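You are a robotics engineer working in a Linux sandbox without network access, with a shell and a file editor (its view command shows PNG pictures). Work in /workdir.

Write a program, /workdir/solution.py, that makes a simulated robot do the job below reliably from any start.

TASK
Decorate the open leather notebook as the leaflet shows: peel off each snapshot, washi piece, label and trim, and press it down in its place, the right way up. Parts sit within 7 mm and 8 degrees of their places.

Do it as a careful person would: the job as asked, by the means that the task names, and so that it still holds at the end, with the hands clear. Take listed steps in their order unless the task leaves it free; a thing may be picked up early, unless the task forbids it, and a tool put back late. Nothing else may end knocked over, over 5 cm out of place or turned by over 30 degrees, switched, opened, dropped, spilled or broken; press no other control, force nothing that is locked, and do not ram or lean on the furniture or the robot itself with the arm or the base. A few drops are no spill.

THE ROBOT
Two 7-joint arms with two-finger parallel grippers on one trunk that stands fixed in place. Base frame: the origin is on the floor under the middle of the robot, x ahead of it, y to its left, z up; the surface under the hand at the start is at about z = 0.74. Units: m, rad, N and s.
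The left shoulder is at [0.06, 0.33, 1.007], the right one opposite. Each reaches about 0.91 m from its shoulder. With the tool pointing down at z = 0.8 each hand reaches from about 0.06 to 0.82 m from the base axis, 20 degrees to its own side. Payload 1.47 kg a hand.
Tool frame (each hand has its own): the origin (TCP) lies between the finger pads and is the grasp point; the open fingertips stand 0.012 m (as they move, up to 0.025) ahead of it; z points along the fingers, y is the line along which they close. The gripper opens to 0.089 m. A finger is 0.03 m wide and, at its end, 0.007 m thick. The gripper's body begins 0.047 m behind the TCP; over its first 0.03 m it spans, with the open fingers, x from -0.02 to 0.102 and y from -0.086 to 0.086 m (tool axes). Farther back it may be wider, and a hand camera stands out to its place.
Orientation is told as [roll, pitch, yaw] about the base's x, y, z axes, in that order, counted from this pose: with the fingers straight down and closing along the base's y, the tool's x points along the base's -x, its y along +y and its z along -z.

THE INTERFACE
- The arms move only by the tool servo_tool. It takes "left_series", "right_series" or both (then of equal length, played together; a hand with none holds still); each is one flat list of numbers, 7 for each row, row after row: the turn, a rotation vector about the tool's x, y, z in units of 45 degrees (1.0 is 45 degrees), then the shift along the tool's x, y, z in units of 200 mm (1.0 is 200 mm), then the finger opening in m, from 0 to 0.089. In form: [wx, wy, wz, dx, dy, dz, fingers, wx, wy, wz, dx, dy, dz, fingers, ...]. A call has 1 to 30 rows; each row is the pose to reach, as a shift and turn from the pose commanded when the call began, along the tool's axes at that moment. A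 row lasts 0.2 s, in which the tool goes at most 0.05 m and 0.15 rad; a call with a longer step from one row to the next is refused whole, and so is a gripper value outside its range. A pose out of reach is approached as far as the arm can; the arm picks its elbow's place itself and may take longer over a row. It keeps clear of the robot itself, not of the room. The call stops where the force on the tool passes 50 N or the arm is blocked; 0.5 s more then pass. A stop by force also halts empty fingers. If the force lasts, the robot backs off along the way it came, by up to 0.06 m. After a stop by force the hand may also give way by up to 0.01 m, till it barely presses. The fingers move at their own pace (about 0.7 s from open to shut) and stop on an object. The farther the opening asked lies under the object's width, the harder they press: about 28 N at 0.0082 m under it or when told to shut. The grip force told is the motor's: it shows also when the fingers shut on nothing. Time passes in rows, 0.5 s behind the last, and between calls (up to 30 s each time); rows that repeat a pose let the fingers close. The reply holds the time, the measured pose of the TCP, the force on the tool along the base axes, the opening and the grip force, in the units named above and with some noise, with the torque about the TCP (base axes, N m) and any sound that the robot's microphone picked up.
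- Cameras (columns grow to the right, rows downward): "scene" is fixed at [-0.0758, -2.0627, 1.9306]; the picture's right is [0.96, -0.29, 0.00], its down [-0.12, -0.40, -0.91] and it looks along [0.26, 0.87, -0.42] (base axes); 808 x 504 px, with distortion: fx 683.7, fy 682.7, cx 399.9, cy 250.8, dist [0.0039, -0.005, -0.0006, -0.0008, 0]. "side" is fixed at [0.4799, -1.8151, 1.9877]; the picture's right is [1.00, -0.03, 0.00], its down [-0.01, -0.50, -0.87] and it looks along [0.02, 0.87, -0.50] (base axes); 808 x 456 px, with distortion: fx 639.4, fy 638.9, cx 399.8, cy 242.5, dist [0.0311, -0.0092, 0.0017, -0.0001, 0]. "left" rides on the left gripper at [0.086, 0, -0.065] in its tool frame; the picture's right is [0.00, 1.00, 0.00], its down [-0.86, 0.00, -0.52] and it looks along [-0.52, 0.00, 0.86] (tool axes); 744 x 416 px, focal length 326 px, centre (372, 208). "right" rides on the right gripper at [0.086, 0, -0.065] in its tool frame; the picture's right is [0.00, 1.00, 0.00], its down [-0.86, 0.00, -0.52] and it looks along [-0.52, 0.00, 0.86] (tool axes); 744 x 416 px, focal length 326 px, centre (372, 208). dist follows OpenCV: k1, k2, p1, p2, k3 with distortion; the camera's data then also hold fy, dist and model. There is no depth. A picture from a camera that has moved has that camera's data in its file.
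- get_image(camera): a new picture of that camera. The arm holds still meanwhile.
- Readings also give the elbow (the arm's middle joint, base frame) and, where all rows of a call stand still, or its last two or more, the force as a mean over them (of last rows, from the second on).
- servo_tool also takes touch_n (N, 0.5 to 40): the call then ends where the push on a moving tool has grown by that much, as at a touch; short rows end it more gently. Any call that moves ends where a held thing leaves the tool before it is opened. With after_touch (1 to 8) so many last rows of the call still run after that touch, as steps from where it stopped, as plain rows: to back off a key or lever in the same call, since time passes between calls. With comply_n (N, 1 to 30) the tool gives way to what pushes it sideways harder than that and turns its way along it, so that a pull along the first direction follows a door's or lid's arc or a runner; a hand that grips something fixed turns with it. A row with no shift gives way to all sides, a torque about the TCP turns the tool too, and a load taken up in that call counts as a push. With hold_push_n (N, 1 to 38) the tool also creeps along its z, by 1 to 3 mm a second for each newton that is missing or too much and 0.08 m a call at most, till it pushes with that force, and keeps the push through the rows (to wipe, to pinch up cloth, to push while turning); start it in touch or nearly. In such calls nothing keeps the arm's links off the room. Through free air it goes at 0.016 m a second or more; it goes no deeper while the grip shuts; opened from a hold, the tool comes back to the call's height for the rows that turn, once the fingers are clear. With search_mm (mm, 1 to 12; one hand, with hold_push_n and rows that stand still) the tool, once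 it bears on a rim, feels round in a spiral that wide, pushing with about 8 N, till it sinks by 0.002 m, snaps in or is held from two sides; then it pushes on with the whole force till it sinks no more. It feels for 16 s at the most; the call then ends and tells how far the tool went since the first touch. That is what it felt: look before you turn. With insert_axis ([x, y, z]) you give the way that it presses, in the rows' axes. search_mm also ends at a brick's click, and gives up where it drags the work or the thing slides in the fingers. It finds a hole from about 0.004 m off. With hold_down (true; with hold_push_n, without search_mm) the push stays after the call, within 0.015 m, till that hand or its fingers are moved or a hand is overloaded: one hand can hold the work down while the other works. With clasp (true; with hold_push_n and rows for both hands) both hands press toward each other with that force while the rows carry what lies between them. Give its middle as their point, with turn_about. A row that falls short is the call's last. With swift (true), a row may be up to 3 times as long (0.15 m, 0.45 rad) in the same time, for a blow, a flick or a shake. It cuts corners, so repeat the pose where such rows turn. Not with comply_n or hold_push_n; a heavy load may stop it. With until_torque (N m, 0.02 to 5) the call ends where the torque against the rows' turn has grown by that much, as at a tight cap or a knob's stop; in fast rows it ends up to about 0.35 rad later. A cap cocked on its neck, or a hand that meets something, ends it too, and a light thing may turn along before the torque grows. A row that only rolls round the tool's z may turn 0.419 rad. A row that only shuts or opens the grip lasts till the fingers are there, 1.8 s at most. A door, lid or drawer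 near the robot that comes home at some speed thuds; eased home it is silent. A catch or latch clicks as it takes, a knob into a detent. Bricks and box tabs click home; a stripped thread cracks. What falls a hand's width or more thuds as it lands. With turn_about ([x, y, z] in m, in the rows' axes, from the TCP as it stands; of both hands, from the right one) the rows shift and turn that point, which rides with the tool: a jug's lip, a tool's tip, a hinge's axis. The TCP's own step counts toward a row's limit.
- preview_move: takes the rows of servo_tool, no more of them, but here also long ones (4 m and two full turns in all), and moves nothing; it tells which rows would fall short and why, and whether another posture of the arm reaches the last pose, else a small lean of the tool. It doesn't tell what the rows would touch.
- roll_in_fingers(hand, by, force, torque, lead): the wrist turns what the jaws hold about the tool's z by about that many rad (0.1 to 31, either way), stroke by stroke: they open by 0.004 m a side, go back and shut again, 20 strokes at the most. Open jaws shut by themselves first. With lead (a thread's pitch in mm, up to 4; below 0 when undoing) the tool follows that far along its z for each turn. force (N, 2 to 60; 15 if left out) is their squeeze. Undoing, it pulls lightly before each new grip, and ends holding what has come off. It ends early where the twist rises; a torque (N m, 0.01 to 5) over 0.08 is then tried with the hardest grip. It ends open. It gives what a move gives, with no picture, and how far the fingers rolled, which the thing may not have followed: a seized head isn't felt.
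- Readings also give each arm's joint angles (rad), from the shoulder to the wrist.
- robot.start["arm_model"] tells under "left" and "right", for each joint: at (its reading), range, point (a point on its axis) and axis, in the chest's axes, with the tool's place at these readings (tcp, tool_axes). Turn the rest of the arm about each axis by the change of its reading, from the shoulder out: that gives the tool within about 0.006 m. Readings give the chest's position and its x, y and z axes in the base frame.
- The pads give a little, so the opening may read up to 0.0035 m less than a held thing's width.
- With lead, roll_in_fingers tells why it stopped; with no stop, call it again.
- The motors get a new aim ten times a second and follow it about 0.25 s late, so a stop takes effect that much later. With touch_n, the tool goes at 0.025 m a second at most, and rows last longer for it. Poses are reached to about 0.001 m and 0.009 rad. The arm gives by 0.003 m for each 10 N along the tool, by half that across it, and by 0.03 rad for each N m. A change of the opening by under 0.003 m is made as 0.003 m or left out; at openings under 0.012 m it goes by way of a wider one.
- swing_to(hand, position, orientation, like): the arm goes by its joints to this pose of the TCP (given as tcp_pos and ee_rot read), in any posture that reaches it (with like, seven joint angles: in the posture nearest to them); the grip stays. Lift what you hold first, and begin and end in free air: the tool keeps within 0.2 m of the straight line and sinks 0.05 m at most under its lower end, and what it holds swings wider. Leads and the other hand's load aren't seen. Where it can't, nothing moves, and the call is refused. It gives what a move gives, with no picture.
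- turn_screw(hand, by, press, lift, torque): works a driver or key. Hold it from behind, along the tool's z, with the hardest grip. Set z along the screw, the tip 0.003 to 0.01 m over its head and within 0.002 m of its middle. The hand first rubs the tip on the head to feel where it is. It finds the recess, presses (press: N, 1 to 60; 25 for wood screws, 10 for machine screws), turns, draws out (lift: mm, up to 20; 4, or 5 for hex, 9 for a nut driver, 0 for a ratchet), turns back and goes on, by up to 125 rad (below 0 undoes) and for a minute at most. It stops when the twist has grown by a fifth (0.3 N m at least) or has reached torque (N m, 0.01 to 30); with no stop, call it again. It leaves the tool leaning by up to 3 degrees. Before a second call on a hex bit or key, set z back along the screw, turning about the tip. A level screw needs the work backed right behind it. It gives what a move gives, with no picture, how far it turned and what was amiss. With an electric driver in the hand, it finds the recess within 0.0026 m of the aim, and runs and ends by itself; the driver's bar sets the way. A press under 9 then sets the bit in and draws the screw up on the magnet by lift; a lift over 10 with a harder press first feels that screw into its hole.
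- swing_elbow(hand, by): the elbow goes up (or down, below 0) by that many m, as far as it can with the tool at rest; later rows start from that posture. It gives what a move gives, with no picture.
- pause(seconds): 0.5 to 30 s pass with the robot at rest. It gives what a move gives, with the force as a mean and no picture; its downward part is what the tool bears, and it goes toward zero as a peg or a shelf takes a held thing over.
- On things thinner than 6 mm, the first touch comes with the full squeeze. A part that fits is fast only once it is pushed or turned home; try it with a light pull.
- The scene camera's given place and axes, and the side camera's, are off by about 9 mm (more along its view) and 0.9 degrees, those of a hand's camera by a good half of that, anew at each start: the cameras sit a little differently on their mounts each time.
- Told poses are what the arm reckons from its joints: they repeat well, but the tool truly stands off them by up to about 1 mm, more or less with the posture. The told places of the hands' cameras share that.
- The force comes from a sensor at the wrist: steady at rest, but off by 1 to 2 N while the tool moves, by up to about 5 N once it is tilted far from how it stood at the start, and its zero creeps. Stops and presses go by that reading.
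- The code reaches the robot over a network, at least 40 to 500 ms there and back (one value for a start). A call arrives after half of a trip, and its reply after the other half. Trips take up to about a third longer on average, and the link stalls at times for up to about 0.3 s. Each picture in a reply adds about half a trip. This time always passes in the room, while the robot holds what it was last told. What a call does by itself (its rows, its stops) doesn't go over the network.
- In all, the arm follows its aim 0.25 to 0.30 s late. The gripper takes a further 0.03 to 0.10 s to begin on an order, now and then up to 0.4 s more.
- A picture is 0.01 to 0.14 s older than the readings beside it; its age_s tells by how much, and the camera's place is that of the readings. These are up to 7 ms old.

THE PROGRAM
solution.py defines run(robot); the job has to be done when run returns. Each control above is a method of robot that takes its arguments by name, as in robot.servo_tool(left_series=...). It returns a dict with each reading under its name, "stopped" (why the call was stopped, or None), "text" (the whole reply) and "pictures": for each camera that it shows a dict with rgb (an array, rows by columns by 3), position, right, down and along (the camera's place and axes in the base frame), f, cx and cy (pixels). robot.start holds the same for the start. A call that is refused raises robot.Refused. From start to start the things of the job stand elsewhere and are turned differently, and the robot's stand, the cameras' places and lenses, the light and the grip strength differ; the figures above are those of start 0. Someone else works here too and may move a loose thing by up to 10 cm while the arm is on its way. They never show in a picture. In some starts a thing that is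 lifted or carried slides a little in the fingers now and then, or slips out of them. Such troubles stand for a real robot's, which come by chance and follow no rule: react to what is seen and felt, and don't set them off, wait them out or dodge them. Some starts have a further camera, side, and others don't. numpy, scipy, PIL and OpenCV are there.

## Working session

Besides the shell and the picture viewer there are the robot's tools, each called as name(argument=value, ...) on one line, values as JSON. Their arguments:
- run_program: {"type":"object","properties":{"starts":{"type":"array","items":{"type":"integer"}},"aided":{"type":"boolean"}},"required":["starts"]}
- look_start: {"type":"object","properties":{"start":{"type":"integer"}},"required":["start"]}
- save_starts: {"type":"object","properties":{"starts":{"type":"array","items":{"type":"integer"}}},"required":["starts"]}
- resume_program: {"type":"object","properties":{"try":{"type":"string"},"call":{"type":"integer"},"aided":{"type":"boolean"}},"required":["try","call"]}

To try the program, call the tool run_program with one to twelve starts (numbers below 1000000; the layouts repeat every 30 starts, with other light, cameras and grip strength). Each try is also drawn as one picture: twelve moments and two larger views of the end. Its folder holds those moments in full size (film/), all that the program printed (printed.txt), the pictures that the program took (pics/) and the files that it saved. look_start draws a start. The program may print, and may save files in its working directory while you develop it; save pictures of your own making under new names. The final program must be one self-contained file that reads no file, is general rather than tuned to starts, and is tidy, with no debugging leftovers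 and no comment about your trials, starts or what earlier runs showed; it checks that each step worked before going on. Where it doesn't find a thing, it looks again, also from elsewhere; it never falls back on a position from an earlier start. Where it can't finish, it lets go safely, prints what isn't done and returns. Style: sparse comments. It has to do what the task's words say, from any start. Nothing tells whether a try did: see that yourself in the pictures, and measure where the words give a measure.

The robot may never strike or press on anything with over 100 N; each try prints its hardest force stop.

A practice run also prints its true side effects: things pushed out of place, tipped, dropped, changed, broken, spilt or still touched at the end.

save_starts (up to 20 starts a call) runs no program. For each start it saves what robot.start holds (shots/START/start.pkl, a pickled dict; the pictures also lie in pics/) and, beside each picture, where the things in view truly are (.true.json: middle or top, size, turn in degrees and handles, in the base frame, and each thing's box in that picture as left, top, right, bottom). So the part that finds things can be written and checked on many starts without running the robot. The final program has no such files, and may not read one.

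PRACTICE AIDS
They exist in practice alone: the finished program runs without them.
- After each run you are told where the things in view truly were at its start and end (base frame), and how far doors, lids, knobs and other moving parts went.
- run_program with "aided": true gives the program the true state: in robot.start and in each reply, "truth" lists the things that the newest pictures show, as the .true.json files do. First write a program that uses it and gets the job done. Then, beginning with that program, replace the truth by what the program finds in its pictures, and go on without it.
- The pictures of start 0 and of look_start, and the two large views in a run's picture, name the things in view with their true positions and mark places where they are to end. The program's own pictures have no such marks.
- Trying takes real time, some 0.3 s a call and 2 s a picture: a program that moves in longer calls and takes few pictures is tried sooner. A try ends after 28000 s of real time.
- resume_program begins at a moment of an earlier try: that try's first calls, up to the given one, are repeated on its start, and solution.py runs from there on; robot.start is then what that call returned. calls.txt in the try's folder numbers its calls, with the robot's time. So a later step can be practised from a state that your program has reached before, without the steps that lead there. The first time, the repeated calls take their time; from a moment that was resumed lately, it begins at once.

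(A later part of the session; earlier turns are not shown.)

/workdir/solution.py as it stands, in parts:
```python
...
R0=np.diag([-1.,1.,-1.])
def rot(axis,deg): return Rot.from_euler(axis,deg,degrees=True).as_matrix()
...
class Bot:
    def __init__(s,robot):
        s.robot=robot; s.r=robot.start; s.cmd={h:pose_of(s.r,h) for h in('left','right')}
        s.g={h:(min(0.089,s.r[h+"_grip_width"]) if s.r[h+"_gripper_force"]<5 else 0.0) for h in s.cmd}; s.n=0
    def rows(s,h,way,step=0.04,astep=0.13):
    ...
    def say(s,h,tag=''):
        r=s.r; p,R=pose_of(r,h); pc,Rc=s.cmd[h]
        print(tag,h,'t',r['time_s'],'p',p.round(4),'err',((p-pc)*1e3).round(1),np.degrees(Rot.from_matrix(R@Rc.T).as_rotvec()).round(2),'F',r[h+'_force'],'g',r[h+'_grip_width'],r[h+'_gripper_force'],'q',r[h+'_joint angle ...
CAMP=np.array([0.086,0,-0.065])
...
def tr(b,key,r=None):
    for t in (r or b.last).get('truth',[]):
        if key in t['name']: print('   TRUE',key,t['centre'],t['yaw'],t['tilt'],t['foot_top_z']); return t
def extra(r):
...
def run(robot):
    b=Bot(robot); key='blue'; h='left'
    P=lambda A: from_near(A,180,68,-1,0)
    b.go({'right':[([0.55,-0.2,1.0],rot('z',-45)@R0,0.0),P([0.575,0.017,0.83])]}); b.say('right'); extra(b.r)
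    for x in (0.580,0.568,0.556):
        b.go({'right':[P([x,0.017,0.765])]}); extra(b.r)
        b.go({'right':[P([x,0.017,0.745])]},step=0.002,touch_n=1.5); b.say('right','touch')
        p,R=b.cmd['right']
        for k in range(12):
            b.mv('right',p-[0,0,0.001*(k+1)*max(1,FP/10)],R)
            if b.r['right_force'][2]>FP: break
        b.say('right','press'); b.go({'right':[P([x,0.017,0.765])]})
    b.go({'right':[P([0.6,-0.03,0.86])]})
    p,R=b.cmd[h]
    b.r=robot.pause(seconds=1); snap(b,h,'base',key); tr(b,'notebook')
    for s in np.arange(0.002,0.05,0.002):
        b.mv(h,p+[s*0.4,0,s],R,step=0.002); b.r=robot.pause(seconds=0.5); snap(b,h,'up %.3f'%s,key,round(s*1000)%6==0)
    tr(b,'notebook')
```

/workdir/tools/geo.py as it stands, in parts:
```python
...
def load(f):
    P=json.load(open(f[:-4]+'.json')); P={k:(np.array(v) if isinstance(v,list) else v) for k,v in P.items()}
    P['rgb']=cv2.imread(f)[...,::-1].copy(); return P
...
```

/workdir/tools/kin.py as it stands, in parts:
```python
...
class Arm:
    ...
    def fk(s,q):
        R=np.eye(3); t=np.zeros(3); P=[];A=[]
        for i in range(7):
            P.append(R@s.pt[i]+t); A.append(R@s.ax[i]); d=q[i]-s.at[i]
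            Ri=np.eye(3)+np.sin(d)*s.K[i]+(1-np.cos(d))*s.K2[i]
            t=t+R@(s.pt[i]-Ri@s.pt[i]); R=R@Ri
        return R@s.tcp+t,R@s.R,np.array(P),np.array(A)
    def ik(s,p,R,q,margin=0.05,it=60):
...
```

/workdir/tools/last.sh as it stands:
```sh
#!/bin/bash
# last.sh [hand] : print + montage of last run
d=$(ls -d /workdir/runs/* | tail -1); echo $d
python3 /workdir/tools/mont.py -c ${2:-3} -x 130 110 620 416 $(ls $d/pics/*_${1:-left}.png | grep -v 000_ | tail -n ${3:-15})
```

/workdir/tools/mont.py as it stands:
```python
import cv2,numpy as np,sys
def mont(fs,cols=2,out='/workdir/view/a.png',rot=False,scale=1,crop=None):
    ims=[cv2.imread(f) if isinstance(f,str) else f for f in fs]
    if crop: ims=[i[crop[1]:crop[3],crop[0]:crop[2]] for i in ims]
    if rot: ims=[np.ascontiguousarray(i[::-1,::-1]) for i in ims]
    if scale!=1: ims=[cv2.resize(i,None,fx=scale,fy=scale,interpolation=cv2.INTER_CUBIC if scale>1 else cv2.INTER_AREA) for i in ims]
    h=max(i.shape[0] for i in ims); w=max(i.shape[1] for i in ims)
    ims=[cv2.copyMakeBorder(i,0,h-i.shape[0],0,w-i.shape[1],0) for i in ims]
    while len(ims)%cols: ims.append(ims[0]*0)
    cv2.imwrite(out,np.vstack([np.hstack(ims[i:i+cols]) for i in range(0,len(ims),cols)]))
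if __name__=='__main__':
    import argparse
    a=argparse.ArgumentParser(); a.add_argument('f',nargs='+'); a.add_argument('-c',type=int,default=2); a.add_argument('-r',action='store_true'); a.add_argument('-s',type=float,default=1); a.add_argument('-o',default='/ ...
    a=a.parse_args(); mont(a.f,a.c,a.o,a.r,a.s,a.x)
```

```bash
cd /workdir; mkdir -p src; cat > src/a_head.py <<'EOF'
"""Decorates the open notebook as the leaflet shows, with the hand cameras as eyes."""
from collections import namedtuple

import cv2
import numpy as np
from scipy.optimize import least_squares, linear_sum_assignment
from scipy.spatial.transform import Rotation

UP = np.array([0.0, 0.0, 1.0])
MM = 0.001


class Trouble(Exception):
    pass


def turn(axis, degrees):
    return Rotation.from_euler(axis, degrees, degrees=True).as_matrix()


class Frame(namedtuple("Frame", "origin yaw")):
    """A level frame: its origin in the base frame, and its turn in degrees."""

    def at(self, x=0.0, y=0.0, z=0.0):
        return self.origin + turn("z", self.yaw) @ np.array([x, y, z])

    def moved(self, x=0.0, y=0.0, z=0.0, yaw=0.0):
        return Frame(self.at(x, y, z), self.yaw + yaw)

    def local(self, point):
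        return (point - self.origin) @ turn("z", self.yaw)

EOF
cat > src/b_hand.py <<'EOF'

# ---------------------------------------------------------------- hands

DOWN = np.diag([-1.0, 1.0, -1.0])


def tip_ahead(width):
    """How far the fingertips stand ahead of the TCP; the fingers swing on links."""
    return np.sqrt(0.055 ** 2 - (width / 2 - 0.009) ** 2) - 0.030


class Pose(namedtuple("Pose", "tcp yaw lean width")):
    """Tool pose: yaw counts on past a full turn, lean tilts the fingers in their closing plane."""

    @property
    def axes(self):
        return turn("z", self.yaw) @ turn("x", self.lean) @ DOWN

    def shifted(self, by):
        return self._replace(tcp=self.tcp + by)


def tips_at(point, yaw, lean=0.0, width=0.0):
    """The pose with the lower fingertip at the point or, if upright, with the point between the tips."""
    axes = Pose(point, yaw, lean, width).axes
    tcp = point - tip_ahead(width) * axes[:, 2] + np.sign(lean) * width / 2 * axes[:, 1]
    return Pose(tcp, yaw, lean, width)


class Hand:
    def __init__(self, robot, name):
        self.robot, self.name = robot, name
        self.sign = 1 if name == "left" else -1
        self.mount = np.zeros(6)
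        self.calibrated = False
        self.reply = robot.start
        wound = self.read("joint angles")[6] > 0
        self.pose = Pose(None, 360.0 * self.sign * wound, 0.0, min(self.read("grip_width"), 0.089))
        self.resync()

    def read(self, what):
        return np.array(self.reply[f"{self.name}_{what}"], float)

    def measured(self):
        return self.read("tcp_pos"), Rotation.from_euler("xyz", self.read("ee_rot")).as_matrix() @ DOWN

    def resync(self):
        tcp, self.axes = self.measured()
        yaw = np.degrees(np.arctan2(-self.axes[1, 0], -self.axes[0, 0]))
        yaw += 360 * round((self.pose.yaw - yaw) / 360)
        self.pose = Pose(tcp, yaw, np.degrees(np.arcsin(self.axes[2, 1])), self.pose.width)

    def rows(self, poses, step, turn_step):
        rows, last = [], self.pose
        for pose in poses:
            swing = np.hypot(pose.yaw - last.yaw, pose.lean - last.lean)
            count = int(max(1, np.ceil(np.linalg.norm(pose.tcp - last.tcp) / step), np.ceil(swing / turn_step)))
            for k in range(1, count + 1):
                rows.append(Pose(*(a + (b - a) * k / count for a, b in zip(last[:3], pose[:3])), pose.width))
            last = pose
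        return rows

    def series(self, rows):
        numbers = []
        for row in rows:
            numbers += [*Rotation.from_matrix(self.axes.T @ row.axes).as_rotvec() / (np.pi / 4),
                        *(row.tcp - self.pose.tcp) @ self.axes / 0.2, row.width]
        return {f"{self.name}_series": [float(x) for x in numbers]}

    def reaches(self, poses):
        rows = self.rows(poses, 1.0, 80.0)
        return "fall short" not in self.robot.preview_move(**self.series(rows))["text"]

    def move(self, *poses, step=0.035, touch=None, pressing=False):
        """Goes through the poses. Returns whether a touch ended the move."""
        rows = self.rows(poses, step, 6.5)
        options = {"touch_n": touch} if touch else {}
        while rows:
            batch, rows = rows[:30], rows[30:]
            self.reply = self.robot.servo_tool(**self.series(batch), **options)
            self.pose, self.axes = batch[-1], batch[-1].axes
            tcp, axes = self.measured()
            off = np.linalg.norm(tcp - self.pose.tcp)
            twist = np.degrees(Rotation.from_matrix(axes @ self.axes.T).magnitude())
            stopped = self.reply["stopped"]
            if stopped or not pressing and (off > 4 * MM or twist > 1.5):
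                self.resync()
                if touch and stopped and "touch" in stopped:
                    return True
                raise Trouble(f"the {self.name} hand fell short: {stopped or 'out of reach'}")
        return False

    def rise(self, height):
        if self.pose.tcp[2] < height:
            self.move(self.pose.shifted((height - self.pose.tcp[2]) * UP))

    def park(self):
        if self.pose.tcp[2] < 1.25:
            self.rise(1.0)
            self.move(Pose(np.array([0.37, 0.33 * self.sign, 1.30]), 180.0 * self.sign, 0.0, self.pose.width))
            self.reply = self.robot.swing_to(hand=self.name, position=self.pose.tcp.tolist(), orientation=[0, 0, np.pi],
                                             like=[0.0, -0.1, 0.0, 0.9, 0.0, 2.3, 0.0])
            self.resync()

EOF
cat > src/c_parts.py <<'EOF'

# ---------------------------------------------------------------- the kit and the leaflet's plan

TAB = 22 * MM          # the end of each paper part that stands out over its shelf
GRIP = 10 * MM         # how much of it the fingers take
TRIM = 5 * MM          # thickness of the trims
PAGE = 6 * MM          # height of the page over the board

Part = namedtuple("Part", "name shape length width x y turn")
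PLAN = [Part(name, shape, *(v * MM for v in figures), turned) for name, shape, *figures, turned in [
    ("snow snapshot", "paper", 76, 58, -23.7, -67.8, 0),
    ("sunset snapshot", "paper", 56, 78, 67.1, -55.0, 0),
    ("meadow snapshot", "paper", 56, 78, -41.3, 55.4, 0),
    ("lake snapshot", "paper", 80, 60, 57.4, 62.4, 0),
    ("blue washi", "paper", 80, 16, 58.1, 16.9, 0),
    ("red washi", "paper", 80, 16, -71.5, -59.8, -90),
    ("teal washi", "paper", 80, 16, 26.8, -54.7, -90),
    ("beige washi", "paper", 80, 16, 2.4, 58.3, -90),
    ("yellow label", "paper", 50, 18, -86.1, 73.2, -90),
    ("pink label", "paper", 50, 18, -93.2, -72.8, -90),
    ("wax seal", "disc", 25, 25, -86.4, 25.7, 0),
    ("gold star", "star", 26, 27, -43.4, -19.6, 0),
    ("purple heart", "heart", 23, 26, -4.4, -19.5, 0),
    ("mint button", "disc", 22, 22, -91.6, -24.3, 0),
]]

EOF
cat > exp/j1.py <<'EOF'
np.set_printoptions(precision=4,suppress=True,linewidth=200)
def truth_of(job,key):
    for t in job.truth:
        if key in t['name']: return t
class Job:
    def __init__(self,robot):
        self.robot=robot; self.hands=[Hand(robot,n) for n in('left','right')]; self.truth=robot.start['truth']; self.known={}
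    def look(self,hand,tag,part=None):
        r=self.robot.get_image(camera=hand.name)
        for t in r['truth']: self.known[t['name']]=t
        t=self.true(part.name.split()[0]) if part else None
        print(' ',tag,hand.name,'t',r['time_s'],'F',hand.read('force'),'w',hand.read('grip_width'),'q',hand.read('joint angles').round(2),'el',hand.read('elbow').round(2),t and (t['centre'],t['yaw'],t['tilt'],t['foot_top_z']))
    def true(self,key):
        for n,t in self.known.items():
            if key in n: return t
    def book(self):
        t=self.true('notebook'); return Frame(np.array([*t['centre'][:2],0.753]),t['yaw']+90)
    def source(self,part):
        t=self.true(part.name.split()[0]); yaw=t['yaw']+(0 if 'washi' in part.name or 'label' in part.name else 90)
        return Frame(np.array([*t['centre'][:2],t['foot_top_z'][0]]),yaw)
    def place(self,part): return self.book().moved(part.x,part.y,0,part.turn)
    def route(self,part,src,dst,grasp):
        if part.shape!='paper':
            return [tips_at(f.at(z=z),f.yaw+grasp.yaw) for f,z in((src,.1),(src,0),(src,.08),(dst,.1),(dst,0),(dst,.1))]
        pose=lambda f,x,y,z,lean,dy=0: tips_at(f.at(x,y,z),f.yaw+grasp.yaw+dy,lean*grasp.side)
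        a,b,c=-part.length/2,part.length/2,max(0,part.width/2-15*MM)
        return [pose(src,a,0,.09,grasp.pick),pose(src,a-.01,0,-.015,grasp.pick,5),pose(src,a+.06,0,.11,grasp.pick,-5),
                pose(dst,b-.03,0,.15,grasp.lay),pose(dst,b-.03,0,.06,grasp.lay,5),pose(dst,a-.02,0,0,grasp.lay,-5),pose(dst,0,0,.11,0),
                pose(dst,a,c,0,0),pose(dst,b,c,0,0),pose(dst,b,-c,0,0),pose(dst,a,-c,0,0)]
    def choose(self,part,src,dst):
        near=lambda h: max(np.hypot(p[0]-0.06,p[1]-0.33*h.sign) for p in(src.origin,dst.origin))
        for hand in sorted(self.hands,key=lambda h:(h.pose.tcp[2]>1.25,near(h))):
            for other in self.hands:
                if other is not hand: other.park()
            if part.shape=='paper':
                gs=[Grasp((180+90*side if hand.sign>0 else -180+90*side),side,pick,lay) for pick,lay in((22,22),(30,22),(22,12)) for side in(1,-1)]
            else: gs=[Grasp(180*hand.sign+y,0,0,0) for y in (TY,-TY)]
            for g in gs:
                if hand.reaches(self.route(part,src,dst,g)): return hand,g
        raise Trouble('out of reach')
    def paper(self,part):
        src=self.source(part); hand,g=self.choose(part,src,self.place(part)); print(part.name,hand.name,g)
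        edge=src.moved(TAB-part.length/2); yaw=src.yaw+g.yaw; dip=np.radians(90-g.pick)
        P=lambda point,w=0.0: tips_at(point,yaw,g.pick*g.side,w)
        arc=lambda t,ahead=0: edge.at(ahead-TAB*np.cos(t)+GRIP*np.cos(dip),0,TAB*np.sin(t)-GRIP*np.sin(dip))
        w=0.022
        hand.move(P(arc(0,-5*MM)+0.1*UP,w)); self.look(hand,'above',part)
        hand.move(P(arc(0,-5*MM)+0.025*UP,w))
        hand.move(P(arc(0,-5*MM),w),*[P(arc(t,1*MM*(t>0)),w) for t in np.linspace(0,dip,5)],step=0.005); self.look(hand,'scoop',part)
        T=arc(dip,1*MM)
        hand.move(P(T,0.012),P(T),P(T),pressing=True); self.look(hand,'shut',part)
        L=part.length-TAB
        way=[P(T+edge.at(x*L,0,z*L)-edge.origin) for x,z in((.1,.3),(.35,.7),(.55,1.1))]
        hand.move(*way,step=0.004)
        hand.rise(0.85+part.length+0.0); self.look(hand,'peeled',part)
        dst=self.place(part); hinge=dst.moved(TAB-part.length/2); yaw=dst.yaw+g.yaw; dip=np.radians(90-g.lay)
        P=lambda x,z,w=0.0: tips_at(hinge.at(x-(TAB-GRIP)*np.cos(dip),0,z+(TAB-GRIP)*np.sin(dip)),yaw,g.lay*g.side,w)
        x0,z0=L*(1-np.cos(dip)),L*np.sin(dip); H=L*dip/3
        hand.move(P(x0,z0+0.085)); hand.move(P(x0,z0+0.02)); self.look(hand,'over',part)
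        hand.move(P(x0,z0),P(0.55*x0,0.85*z0),P(0.3*H*dip,H),P(0,0.0),step=0.005,pressing=True); self.look(hand,'laid',part)
        hand.move(hand.pose._replace(width=0.012),hand.pose._replace(width=0.024),hand.pose._replace(width=0.024),pressing=True); self.look(hand,'open',part)
        Q=lambda x,z: tips_at(hinge.at(x,0,z),yaw,g.lay*g.side,0.024)
        hand.move(Q(-0.02,0.004),Q(-0.036,0.004),step=0.004); self.look(hand,'back',part)
        hand.move(Q(-0.036,0.03),tips_at(dst.at(z=0.11),yaw,0,0.0)); self.look(hand,'free',part)
        self.press(hand,part,yaw)
    def press(self,hand,part,yaw):
        dst=self.place(part); a=part.length/2-6*MM; c=max(0,part.width/2-15*MM)
        xs=np.linspace(a,-a,int(np.ceil(2*a/0.012))+1); ys=np.linspace(-c,c,int(np.ceil(2*c/0.03))+1)
        F=[]; first=True
        for x in xs:
            for y in ys:
                P=lambda z: tips_at(dst.at(x,y,z),yaw)
                if first: hand.move(P(0.012)); first=False
                up=hand.pose._replace(tcp=np.r_[hand.pose.tcp[:2],P(0.005).tcp[2]])
                hand.move(up,up,P(0.005),P(0.001),P(-0.003),P(-0.006),P(-0.006),pressing=True); F.append(hand.read('force'))
            ys=ys[::-1]
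        print('  F',np.array(F).T.round(0))
        hand.move(hand.pose.shifted(0.02*UP)); hand.move(tips_at(dst.at(z=0.11),yaw)); self.look(hand,'pressed',part); self.report(part)
    def report(self,part):
        s=self.source(part); d=self.place(part); print('  RESULT',part.name,(d.local(s.origin)*1e3).round(1),s.yaw-d.yaw,'book',self.book(),self.true('board')['centre'],self.true('board')['yaw'])
    def trim(self,part):
        src=self.source(part); hand,g=self.choose(part,src,self.place(part)); print(part.name,hand.name,g)
        span=part.width if TY==0 else part.length; w=span+0.010
        P=lambda f,z,w: tips_at(f.at(z=z),f.yaw+g.yaw,0,w)
        hand.move(P(src,0.1,w)); self.look(hand,'above',part)
        hand.move(P(src,0.012,w)); t=hand.move(P(src,-0.004,w),step=0.002,touch=2.5); print('  touch',t,hand.reply['stopped'],hand.pose.tcp[2]-tip_ahead(w))
        hand.move(hand.pose.shifted(1.2*MM*UP)); self.look(hand,'down',part)
        hand.move(hand.pose._replace(width=span-0.002),hand.pose._replace(width=span-0.008),pressing=True); self.look(hand,'shut',part)
        for k in range(5):
            hand.move(hand.pose.shifted(2*MM*UP),pressing=True); print('   lift',hand.read('force'),hand.read('tcp_pos'),hand.read('grip_width'),hand.read('gripper_force'))
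        hand.rise(0.88); self.look(hand,'lifted',part)
        dst=self.place(part); w=hand.pose.width
        hand.move(P(dst,0.1,w)); hand.move(P(dst,0.012,w)); self.look(hand,'over',part)
        t=hand.move(P(dst,-0.005,w),step=0.002,touch=4); print('  touch',t,hand.reply['stopped'],hand.pose.tcp[2]-tip_ahead(span))
        hand.move(hand.pose.shifted(-4*MM*UP),pressing=True); self.look(hand,'set',part)
        hand.move(hand.pose.shifted(3*MM*UP),pressing=True)
        hand.move(hand.pose._replace(width=span+0.006),pressing=True); self.look(hand,'open',part)
        hand.move(hand.pose.shifted(0.02*UP),step=0.005); hand.move(P(dst,0.02,0.0),P(dst,0.012,0.0))
        hand.move(P(dst,TRIM-0.008,0),P(dst,TRIM-0.008,0),step=0.004,pressing=True); print('  F',hand.read('force'))
        hand.move(P(dst,0.02,0)); hand.move(P(dst,0.11,0)); self.look(hand,'pressed',part); self.report(part)
Grasp=namedtuple('Grasp','yaw side pick lay')
TY=0
def run(robot):
    job=Job(robot)
    for h in job.hands:
        h.park(); job.look(h,'park')
    for part in PLAN:
        try: (job.paper if part.shape=='paper' else job.trim)(part)
        except Trouble as e:
            print('TROUBLE',e)
            for h in job.hands: print(h.reply['text'][-600:])
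            return
    for h in job.hands: h.park()
    job.look(job.hands[0],'end')
    for part in PLAN: job.report(part)
EOF
cat src/a_head.py src/b_hand.py src/c_parts.py exp/j1.py > solution.py
cat > /tmp/k.py <<'EOF'
import sys; sys.path.insert(0,'/workdir/tools')
from kin import *; from base import *
st=pickle.load(open('/workdir/shots/0/start.pkl','rb'))
for h,s in(('left',1),('right',-1)):
    a=Arm(st,h); q,e=a.ik(np.array([.37,.33*s,1.3]),rot('z',180)@R0,[0,-.1,0,1,0,2,0]); print(q.round(2),e,a.fk(q)[2][3])
EOF
python3 /tmp/k.py
```

```text
[-0.   -0.24 -0.    1.27  0.    2.11 -0.  ] 0.0 [0.04026123 0.32992584 1.30409199]
[ 0.   -0.24  0.    1.27 -0.    2.11  0.  ] 0.0 [ 0.0400931  -0.33006026  1.30412307]
```

```bash
cd /workdir; sed -i 's/like=\[0.0, -0.1, 0.0, 0.9, 0.0, 2.3, 0.0\]/like=[0.0, -0.24, 0.0, 1.27, 0.0, 2.11, 0.0]/' src/b_hand.py; cat src/a_head.py src/b_hand.py src/c_parts.py exp/j1.py > solution.py
```

```text
(no output)
```

run_program(starts=[4], aided=true)

```text
start 4: the program crashed; ended at 8 s after 3 calls; force stops 0; side effects: none; picture: runs/028_start4/film.png
truly, at the start (base frame, m): small lake snapshot middle [0.498, 0.397, 0.819], turned -90.0 degrees; small meadow snapshot middle [0.486, 0.292, 0.819], turned -90.0 degrees; small sunset snapshot middle [0.486, -0.092, 0.819], turned -90.0 degrees; small snow snapshot middle [0.496, -0.197, 0.819], turned -90.0 degrees; long beige washi piece middle [0.348, 0.315, 0.787], turned 0.0 degrees; long teal washi piece middle [0.348, 0.265, 0.787], turned 0.0 degrees; long red washi piece middle [0.348, -0.065, 0.787], turned 0.0 degrees; long blue washi piece middle [0.348, -0.115, 0.787], turned 0.0 degrees; yellow caption label middle [0.485, 0.482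, 0.819], turned 0.0 degrees; pink caption label middle [0.485, -0.282, 0.819], turned 0.0 degrees; stick-on wax seal middle [0.337, 0.39, 0.79], turned -90.0 degrees; stick-on gold star middle [0.338, 0.46, 0.79], turned -90.0 degrees; stick-on purple heart middle [0.337, -0.19, 0.79], turned -90.0 degrees; stick-on mint button middle [0.337, -0.26, 0.79], turned -90.0 degrees; sticker project board middle [0.405, 0.1, 0.779], turned -90.0 degrees; open leather notebook middle [0.44, 0.1, 0.75], turned -90.0 degrees
truly, at the end (base frame, m): small lake snapshot middle [0.498, 0.397, 0.819], turned -90.0 degrees; small meadow snapshot middle [0.486, 0.292, 0.819], turned -90.0 degrees; small sunset snapshot middle [0.486, -0.092, 0.819], turned -90.0 degrees; small snow snapshot middle [0.496, -0.197, 0.819], turned -90.0 degrees; long beige washi piece middle [0.348, 0.315, 0.787], turned 0.0 degrees; long teal washi piece middle [0.348, 0.265, 0.787], turned 0.0 degrees; long red washi piece middle [0.348, -0.065, 0.787], turned 0.0 degrees; long blue washi piece middle [0.348, -0.115, 0.787], turned 0.0 degrees; yellow caption label middle [0.485, 0.482, 0.819], turned 0.0 degrees; pink caption label middle [0.485, -0.282, 0.819], turned 0.0 degrees; stick-on wax seal middle [0.337, 0.39, 0.79], turned -90.0 degrees; stick-on gold star middle [0.338, 0.46, 0.79], turned -90.0 degrees; stick-on purple heart middle [0.337, -0.19, 0.79], turned -90.0 degrees; stick-on mint button middle [0.337, -0.26, 0.79], turned -90.0 degrees; sticker project board middle [0.405, 0.1, 0.779], turned -90.0 degrees; open leather notebook middle [0.44, 0.1, 0.75], turned -90.0 degrees
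Traceback (most recent call last):
  File "solution.py", line 268, in run
    h.park(); job.look(h,'park')
              ~~~~~~~~^^^^^^^^^^
  File "solution.py", line 174, in look
    print(' ',tag,hand.name,'t',r['time_s'],'F',hand.read('force'),'w',hand.read('grip_width'),'q',hand.read('joint angles').round(2),'el',hand.read('elbow').round(2),t and (t['centre'],t['yaw'],t['tilt'],t['foot_top_z']))
                                ~^^^^^^^^^^
KeyError: 'time_s'
```

```bash
cd /workdir; cut -c1-220 $(ls -d runs/* | tail -1)/printed.txt | head -60
```

```text
Traceback (most recent call last):
  File "solution.py", line 268, in run
    h.park(); job.look(h,'park')
              ~~~~~~~~^^^^^^^^^^
  File "solution.py", line 174, in look
    print(' ',tag,hand.name,'t',r['time_s'],'F',hand.read('force'),'w',hand.read('grip_width'),'q',hand.read('joint angles').round(2),'el',hand.read('elbow').round(2),t and (t['centre'],t['yaw'],t['tilt'],t['foot_top_z']
                                ~^^^^^^^^^^
KeyError: 'time_s'
```

```bash
cd /workdir; sed -i "s/'t',r\['time_s'\]/'t',hand.reply['time_s']/" exp/j1.py; cat src/a_head.py src/b_hand.py src/c_parts.py exp/j1.py > solution.py
```

```text
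(no output)
```

run_program(starts=[4], aided=true)

```text
start 4: the program ran to its end; ended at 89 s after 55 calls; force stops 0; side effects: none; picture: runs/029_start4/film.png
truly, at the start (base frame, m): small lake snapshot middle [0.498, 0.397, 0.819], turned -90.0 degrees; small meadow snapshot middle [0.486, 0.292, 0.819], turned -90.0 degrees; small sunset snapshot middle [0.486, -0.092, 0.819], turned -90.0 degrees; small snow snapshot middle [0.496, -0.197, 0.819], turned -90.0 degrees; long beige washi piece middle [0.348, 0.315, 0.787], turned 0.0 degrees; long teal washi piece middle [0.348, 0.265, 0.787], turned 0.0 degrees; long red washi piece middle [0.348, -0.065, 0.787], turned 0.0 degrees; long blue washi piece middle [0.348, -0.115, 0.787], turned 0.0 degrees; yellow caption label middle [0.485, 0.482, 0.819], turned 0.0 degrees; pink caption label middle [0.485, -0.282, 0.819], turned 0.0 degrees; stick-on wax seal middle [0.337, 0.39, 0.79], turned -90.0 degrees; stick-on gold star middle [0.338, 0.46, 0.79], turned -90.0 degrees; stick-on purple heart middle [0.337, -0.19, 0.79], turned -90.0 degrees; stick-on mint button middle [0.337, -0.26, 0.79], turned -90.0 degrees; sticker project board middle [0.405, 0.1, 0.779], turned -90.0 degrees; open leather notebook middle [0.44, 0.1, 0.75], turned -90.0 degrees
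truly, at the end (base frame, m): small lake snapshot middle [0.499, 0.397, 0.819], turned -90.0 degrees; small meadow snapshot middle [0.487, 0.292, 0.819], turned -90.0 degrees; small sunset snapshot middle [0.488, -0.092, 0.819], turned -90.0 degrees; small snow snapshot middle [0.415, 0.033, 0.753], turned -90.0 degrees; long beige washi piece middle [0.349, 0.314, 0.787], turned 0.0 degrees; long teal washi piece middle [0.349, 0.264, 0.787], turned 0.0 degrees; long red washi piece middle [0.35, -0.066, 0.787], turned 0.0 degrees; long blue washi piece middle [0.35, -0.116, 0.787], turned 0.0 degrees; yellow caption label middle [0.485, 0.482, 0.819], turned 0.0 degrees; pink caption label middle [0.487, -0.282, 0.819], turned 0.0 degrees; stick-on wax seal middle [0.338, 0.389, 0.79], turned -90.0 degrees; stick-on gold star middle [0.339, 0.459, 0.79], turned -90.0 degrees; stick-on purple heart middle [0.339, -0.191, 0.79], turned -90.0 degrees; stick-on mint button middle [0.339, -0.261, 0.79], turned -90.0 degrees; open leather notebook middle [0.442, 0.101, 0.75], turned -90.0 degrees; sticker project board middle [0.406, 0.1, 0.779], turned -90.0 degrees
 0.35  0.24  0.47  2.01 -0.13  0.92 -0.68] el [ 0.16 -0.27  1.28] ([0.412, 0.033, 0.753], -90.0, 0, [0.753, 0.753])
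  F [[-4. -1. -3. -4. -3. -2. -3. -3. -3. -4. -3. -3. -3. -3.]
 [-4. -2. -4. -3. -4. -4. -4. -4. -4. -4. -4. -3. -4. -4.]
 [10.  9. 10. 11. 11.  9. 10. 11. 11. 10. 11. 11. 11. 11.]]
  pressed right t 77.7 F [ 0.   0.2 -0.5] w 0.0 q [ 0.34  0.24  0.48  2.02 -0.13  0.92 -0.68] el [ 0.16 -0.27  1.28] ([0.413, 0.034, 0.753], -90.0, 0, [0.753, 0.753])
  RESULT snow snapshot [-4.3  0.8  0. ] 0.0 book Frame(origin=array([0.441, 0.101, 0.753]), yaw=0.0) [0.405, 0.1, 0.779] -90.0
sunset snapshot right Grasp(yaw=-90, side=1, pick=22, lay=22)
  above right t 79.7 F [ 0.1 -0.7 -0.2] w 0.022 q [ 0.22 -0.2   0.37  2.44 -0.25  0.58 -0.78] el [ 0.05 -0.31  1.3 ] ([0.486, -0.092, 0.819], -90.0, 0, [0.819, 0.819])
  scoop right t 85.0 F [-1.  -0.4 -1. ] w 0.022 q [ 0.14  0.05  0.4   2.44 -0.58  0.38 -0.52] el [ 0.12 -0.3   1.3 ] ([0.493, -0.092, 0.828], -90.0, 0, [0.819, 0.837])
  shut right t 86.4 F [-2.5 -0.7  0.3] w 0.0004 q [ 0.15  0.04  0.4   2.47 -0.6   0.37 -0.49] el [ 0.12 -0.3   1.3 ] ([0.492, -0.092, 0.828], -90.0, 0, [0.819, 0.837])
TROUBLE the right hand fell short: stopped in row 11 (right hand): the held thing left the tool; the commanded pose is now the measured one
, -0.01]
left_grip_width: 0.0888
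left_gripper_force: 0.0
left_joint angles: [0.005, -0.246, -0.003, 1.276, 0.0, 2.11, -0.002]
left_elbow: [0.0399, 0.33, 1.304]
right_tcp_pos: [0.41, -0.2146, 1.0669]
right_ee_rot: [0.0, 0.0, 0.0]
right_force: [0.0, 0.2, 0.0]
right_ft_torque: [-0.01, 0.01, 0.01]
right_grip_width: 0.0888
right_gripper_force: 0.1
right_joint angles: [1.374, -0.597, -0.787, 2.105, -0.412, 1.491, -2.428]
right_elbow: [0.0702, -0.4689, 1.2701]
chest position: [-0.0001, 0.0001, 1.007]
chest axes: [[1.0, 0.0, 0.0], [0.0, 1.0, -0.0001], [0.0, 0.0001, 1.0]]
head pan, tilt: [0.187, 0.983]
os: [0.4811, -0.0907, 0.8854]
right_ee_rot: [0.38, 0.005, -1.569]
right_force: [0.5, -0.1, -0.2]
right_ft_torque: [0.04, 0.05, 0.0]
right_grip_width: 0.0
right_gripper_force: 22.7
right_joint angles: [0.147, -0.005, 0.405, 2.414, -0.457, 0.442, -0.634]
right_elbow: [0.1029, -0.303, 1.3]
right joints allow a turn about the tool's z of: [3.665, -2.269]
chest position: [-0.0001, 0.0001, 1.007]
chest axes: [[1.0, 0.0, 0.0], [0.0, 1.0, -0.0001], [0.0, 0.0001, 1.0]]
head pan, tilt: [0.187, 0.983]
stopped in row 11 (right hand): the held thing left the tool; the commanded pose is now the measured one
```

```bash
cd /workdir; cut -c1-200 $(ls -d runs/* | tail -1)/printed.txt | head -70
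```

```text
  park left t 7.5 F [ 0.4  0.2 -0.3] w 0.0888 q [ 0.   -0.25 -0.    1.28  0.    2.11 -0.  ] el [0.04 0.33 1.3 ] None
  park right t 15.4 F [-0.2  0.4  0. ] w 0.0888 q [-0.   -0.25  0.    1.28 -0.    2.11  0.  ] el [ 0.04 -0.33  1.3 ] None
snow snapshot right Grasp(yaw=-90, side=1, pick=22, lay=22)
  above right t 19.4 F [ 0.1 -0.3 -0.2] w 0.022 q [ 0.35 -0.35  0.01  2.61 -0.26  0.54 -1.01] el [ 0.01 -0.35  1.3 ] ([0.496, -0.197, 0.819], -90.0, 0, [0.819, 0.819])
  scoop right t 24.7 F [-0.2  0.  -0.6] w 0.022 q [ 0.24 -0.1   0.06  2.64 -0.43  0.26 -0.87] el [ 0.08 -0.32  1.3 ] ([0.502, -0.197, 0.83], -90.0, 0, [0.819, 0.841])
  shut right t 26.1 F [ 1.4 -0.5  1.4] w 0.0004 q [ 0.23 -0.12  0.07  2.67 -0.46  0.24 -0.83] el [ 0.08 -0.32  1.3 ] ([0.5, -0.197, 0.831], -90.0, 0, [0.819, 0.843])
  peeled right t 31.6 F [ 0.1 -0.3  0. ] w 0.0004 q [ 0.3  -0.2   0.02  2.51 -0.25  0.48 -1.04] el [ 0.05 -0.33  1.3 ] ([0.514, -0.197, 0.88], -90.0, 68, [0.844, 0.915])
  over right t 34.9 F [ 0.3 -0.1 -0.8] w 0.0004 q [ 0.5   0.18  0.37  2.26 -0.68  0.57 -0.16] el [ 0.14 -0.27  1.29] ([0.436, 0.033, 0.81], -90.0, 69, [0.774, 0.845])
  laid right t 39.6 F [ 1.3 -0.2  1.8] w 0.0004 q [ 0.59  0.3   0.3   2.31 -0.95  0.47  0.14] el [ 0.16 -0.24  1.27] ([0.42, 0.032, 0.765], -90.0, 0, [0.753, 0.777])
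  open right t 41.4 F [ 0.2 -0.4 -0.3] w 0.024 q [ 0.58  0.3   0.3   2.31 -0.94  0.47  0.13] el [ 0.16 -0.24  1.27] ([0.414, 0.033, 0.762], -90.0, 11, [0.753, 0.771])
  back right t 43.5 F [ 0.1 -0.5 -0.5] w 0.024 q [ 0.61  0.27  0.32  2.35 -0.95  0.47  0.18] el [ 0.15 -0.24  1.28] ([0.412, 0.033, 0.753], -90.0, 0, [0.753, 0.753])
  free right t 45.4 F [ 0.  -0.1 -0.3] w 0.0 q [ 0.35  0.24  0.47  2.01 -0.13  0.92 -0.68] el [ 0.16 -0.27  1.28] ([0.412, 0.033, 0.753], -90.0, 0, [0.753, 0.753])
  F [[-4. -1. -3. -4. -3. -2. -3. -3. -3. -4. -3. -3. -3. -3.]
 [-4. -2. -4. -3. -4. -4. -4. -4. -4. -4. -4. -3. -4. -4.]
 [10.  9. 10. 11. 11.  9. 10. 11. 11. 10. 11. 11. 11. 11.]]
  pressed right t 77.7 F [ 0.   0.2 -0.5] w 0.0 q [ 0.34  0.24  0.48  2.02 -0.13  0.92 -0.68] el [ 0.16 -0.27  1.28] ([0.413, 0.034, 0.753], -90.0, 0, [0.753, 0.753])
  RESULT snow snapshot [-4.3  0.8  0. ] 0.0 book Frame(origin=array([0.441, 0.101, 0.753]), yaw=0.0) [0.405, 0.1, 0.779] -90.0
sunset snapshot right Grasp(yaw=-90, side=1, pick=22, lay=22)
  above right t 79.7 F [ 0.1 -0.7 -0.2] w 0.022 q [ 0.22 -0.2   0.37  2.44 -0.25  0.58 -0.78] el [ 0.05 -0.31  1.3 ] ([0.486, -0.092, 0.819], -90.0, 0, [0.819, 0.819])
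  scoop right t 85.0 F [-1.  -0.4 -1. ] w 0.022 q [ 0.14  0.05  0.4   2.44 -0.58  0.38 -0.52] el [ 0.12 -0.3   1.3 ] ([0.493, -0.092, 0.828], -90.0, 0, [0.819, 0.837])
  shut right t 86.4 F [-2.5 -0.7  0.3] w 0.0004 q [ 0.15  0.04  0.4   2.47 -0.6   0.37 -0.49] el [ 0.12 -0.3   1.3 ] ([0.492, -0.092, 0.828], -90.0, 0, [0.819, 0.837])
TROUBLE the right hand fell short: stopped in row 11 (right hand): the held thing left the tool; the commanded pose is now the measured one
, -0.01]
left_grip_width: 0.0888
left_gripper_force: 0.0
left_joint angles: [0.005, -0.246, -0.003, 1.276, 0.0, 2.11, -0.002]
left_elbow: [0.0399, 0.33, 1.304]
right_tcp_pos: [0.41, -0.2146, 1.0669]
right_ee_rot: [0.0, 0.0, 0.0]
right_force: [0.0, 0.2, 0.0]
right_ft_torque: [-0.01, 0.01, 0.01]
right_grip_width: 0.0888
right_gripper_force: 0.1
right_joint angles: [1.374, -0.597, -0.787, 2.105, -0.412, 1.491, -2.428]
right_elbow: [0.0702, -0.4689, 1.2701]
chest position: [-0.0001, 0.0001, 1.007]
chest axes: [[1.0, 0.0, 0.0], [0.0, 1.0, -0.0001], [0.0, 0.0001, 1.0]]
head pan, tilt: [0.187, 0.983]
os: [0.4811, -0.0907, 0.8854]
right_ee_rot: [0.38, 0.005, -1.569]
right_force: [0.5, -0.1, -0.2]
right_ft_torque: [0.04, 0.05, 0.0]
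right_grip_width: 0.0
right_gripper_force: 22.7
right_joint angles: [0.147, -0.005, 0.405, 2.414, -0.457, 0.442, -0.634]
right_elbow: [0.1029, -0.303, 1.3]
right joints allow a turn about the tool's z of: [3.665, -2.269]
chest position: [-0.0001, 0.0001, 1.007]
chest axes: [[1.0, 0.0, 0.0], [0.0, 1.0, -0.0001], [0.0, 0.0001, 1.0]]
head pan, tilt: [0.187, 0.983]
stopped in row 11 (right hand): the held thing left the tool; the commanded pose is now the measured one
```

```bash
cd /workdir; tools/last.sh right 3 12
```

```text
/workdir/runs/029_start4
```

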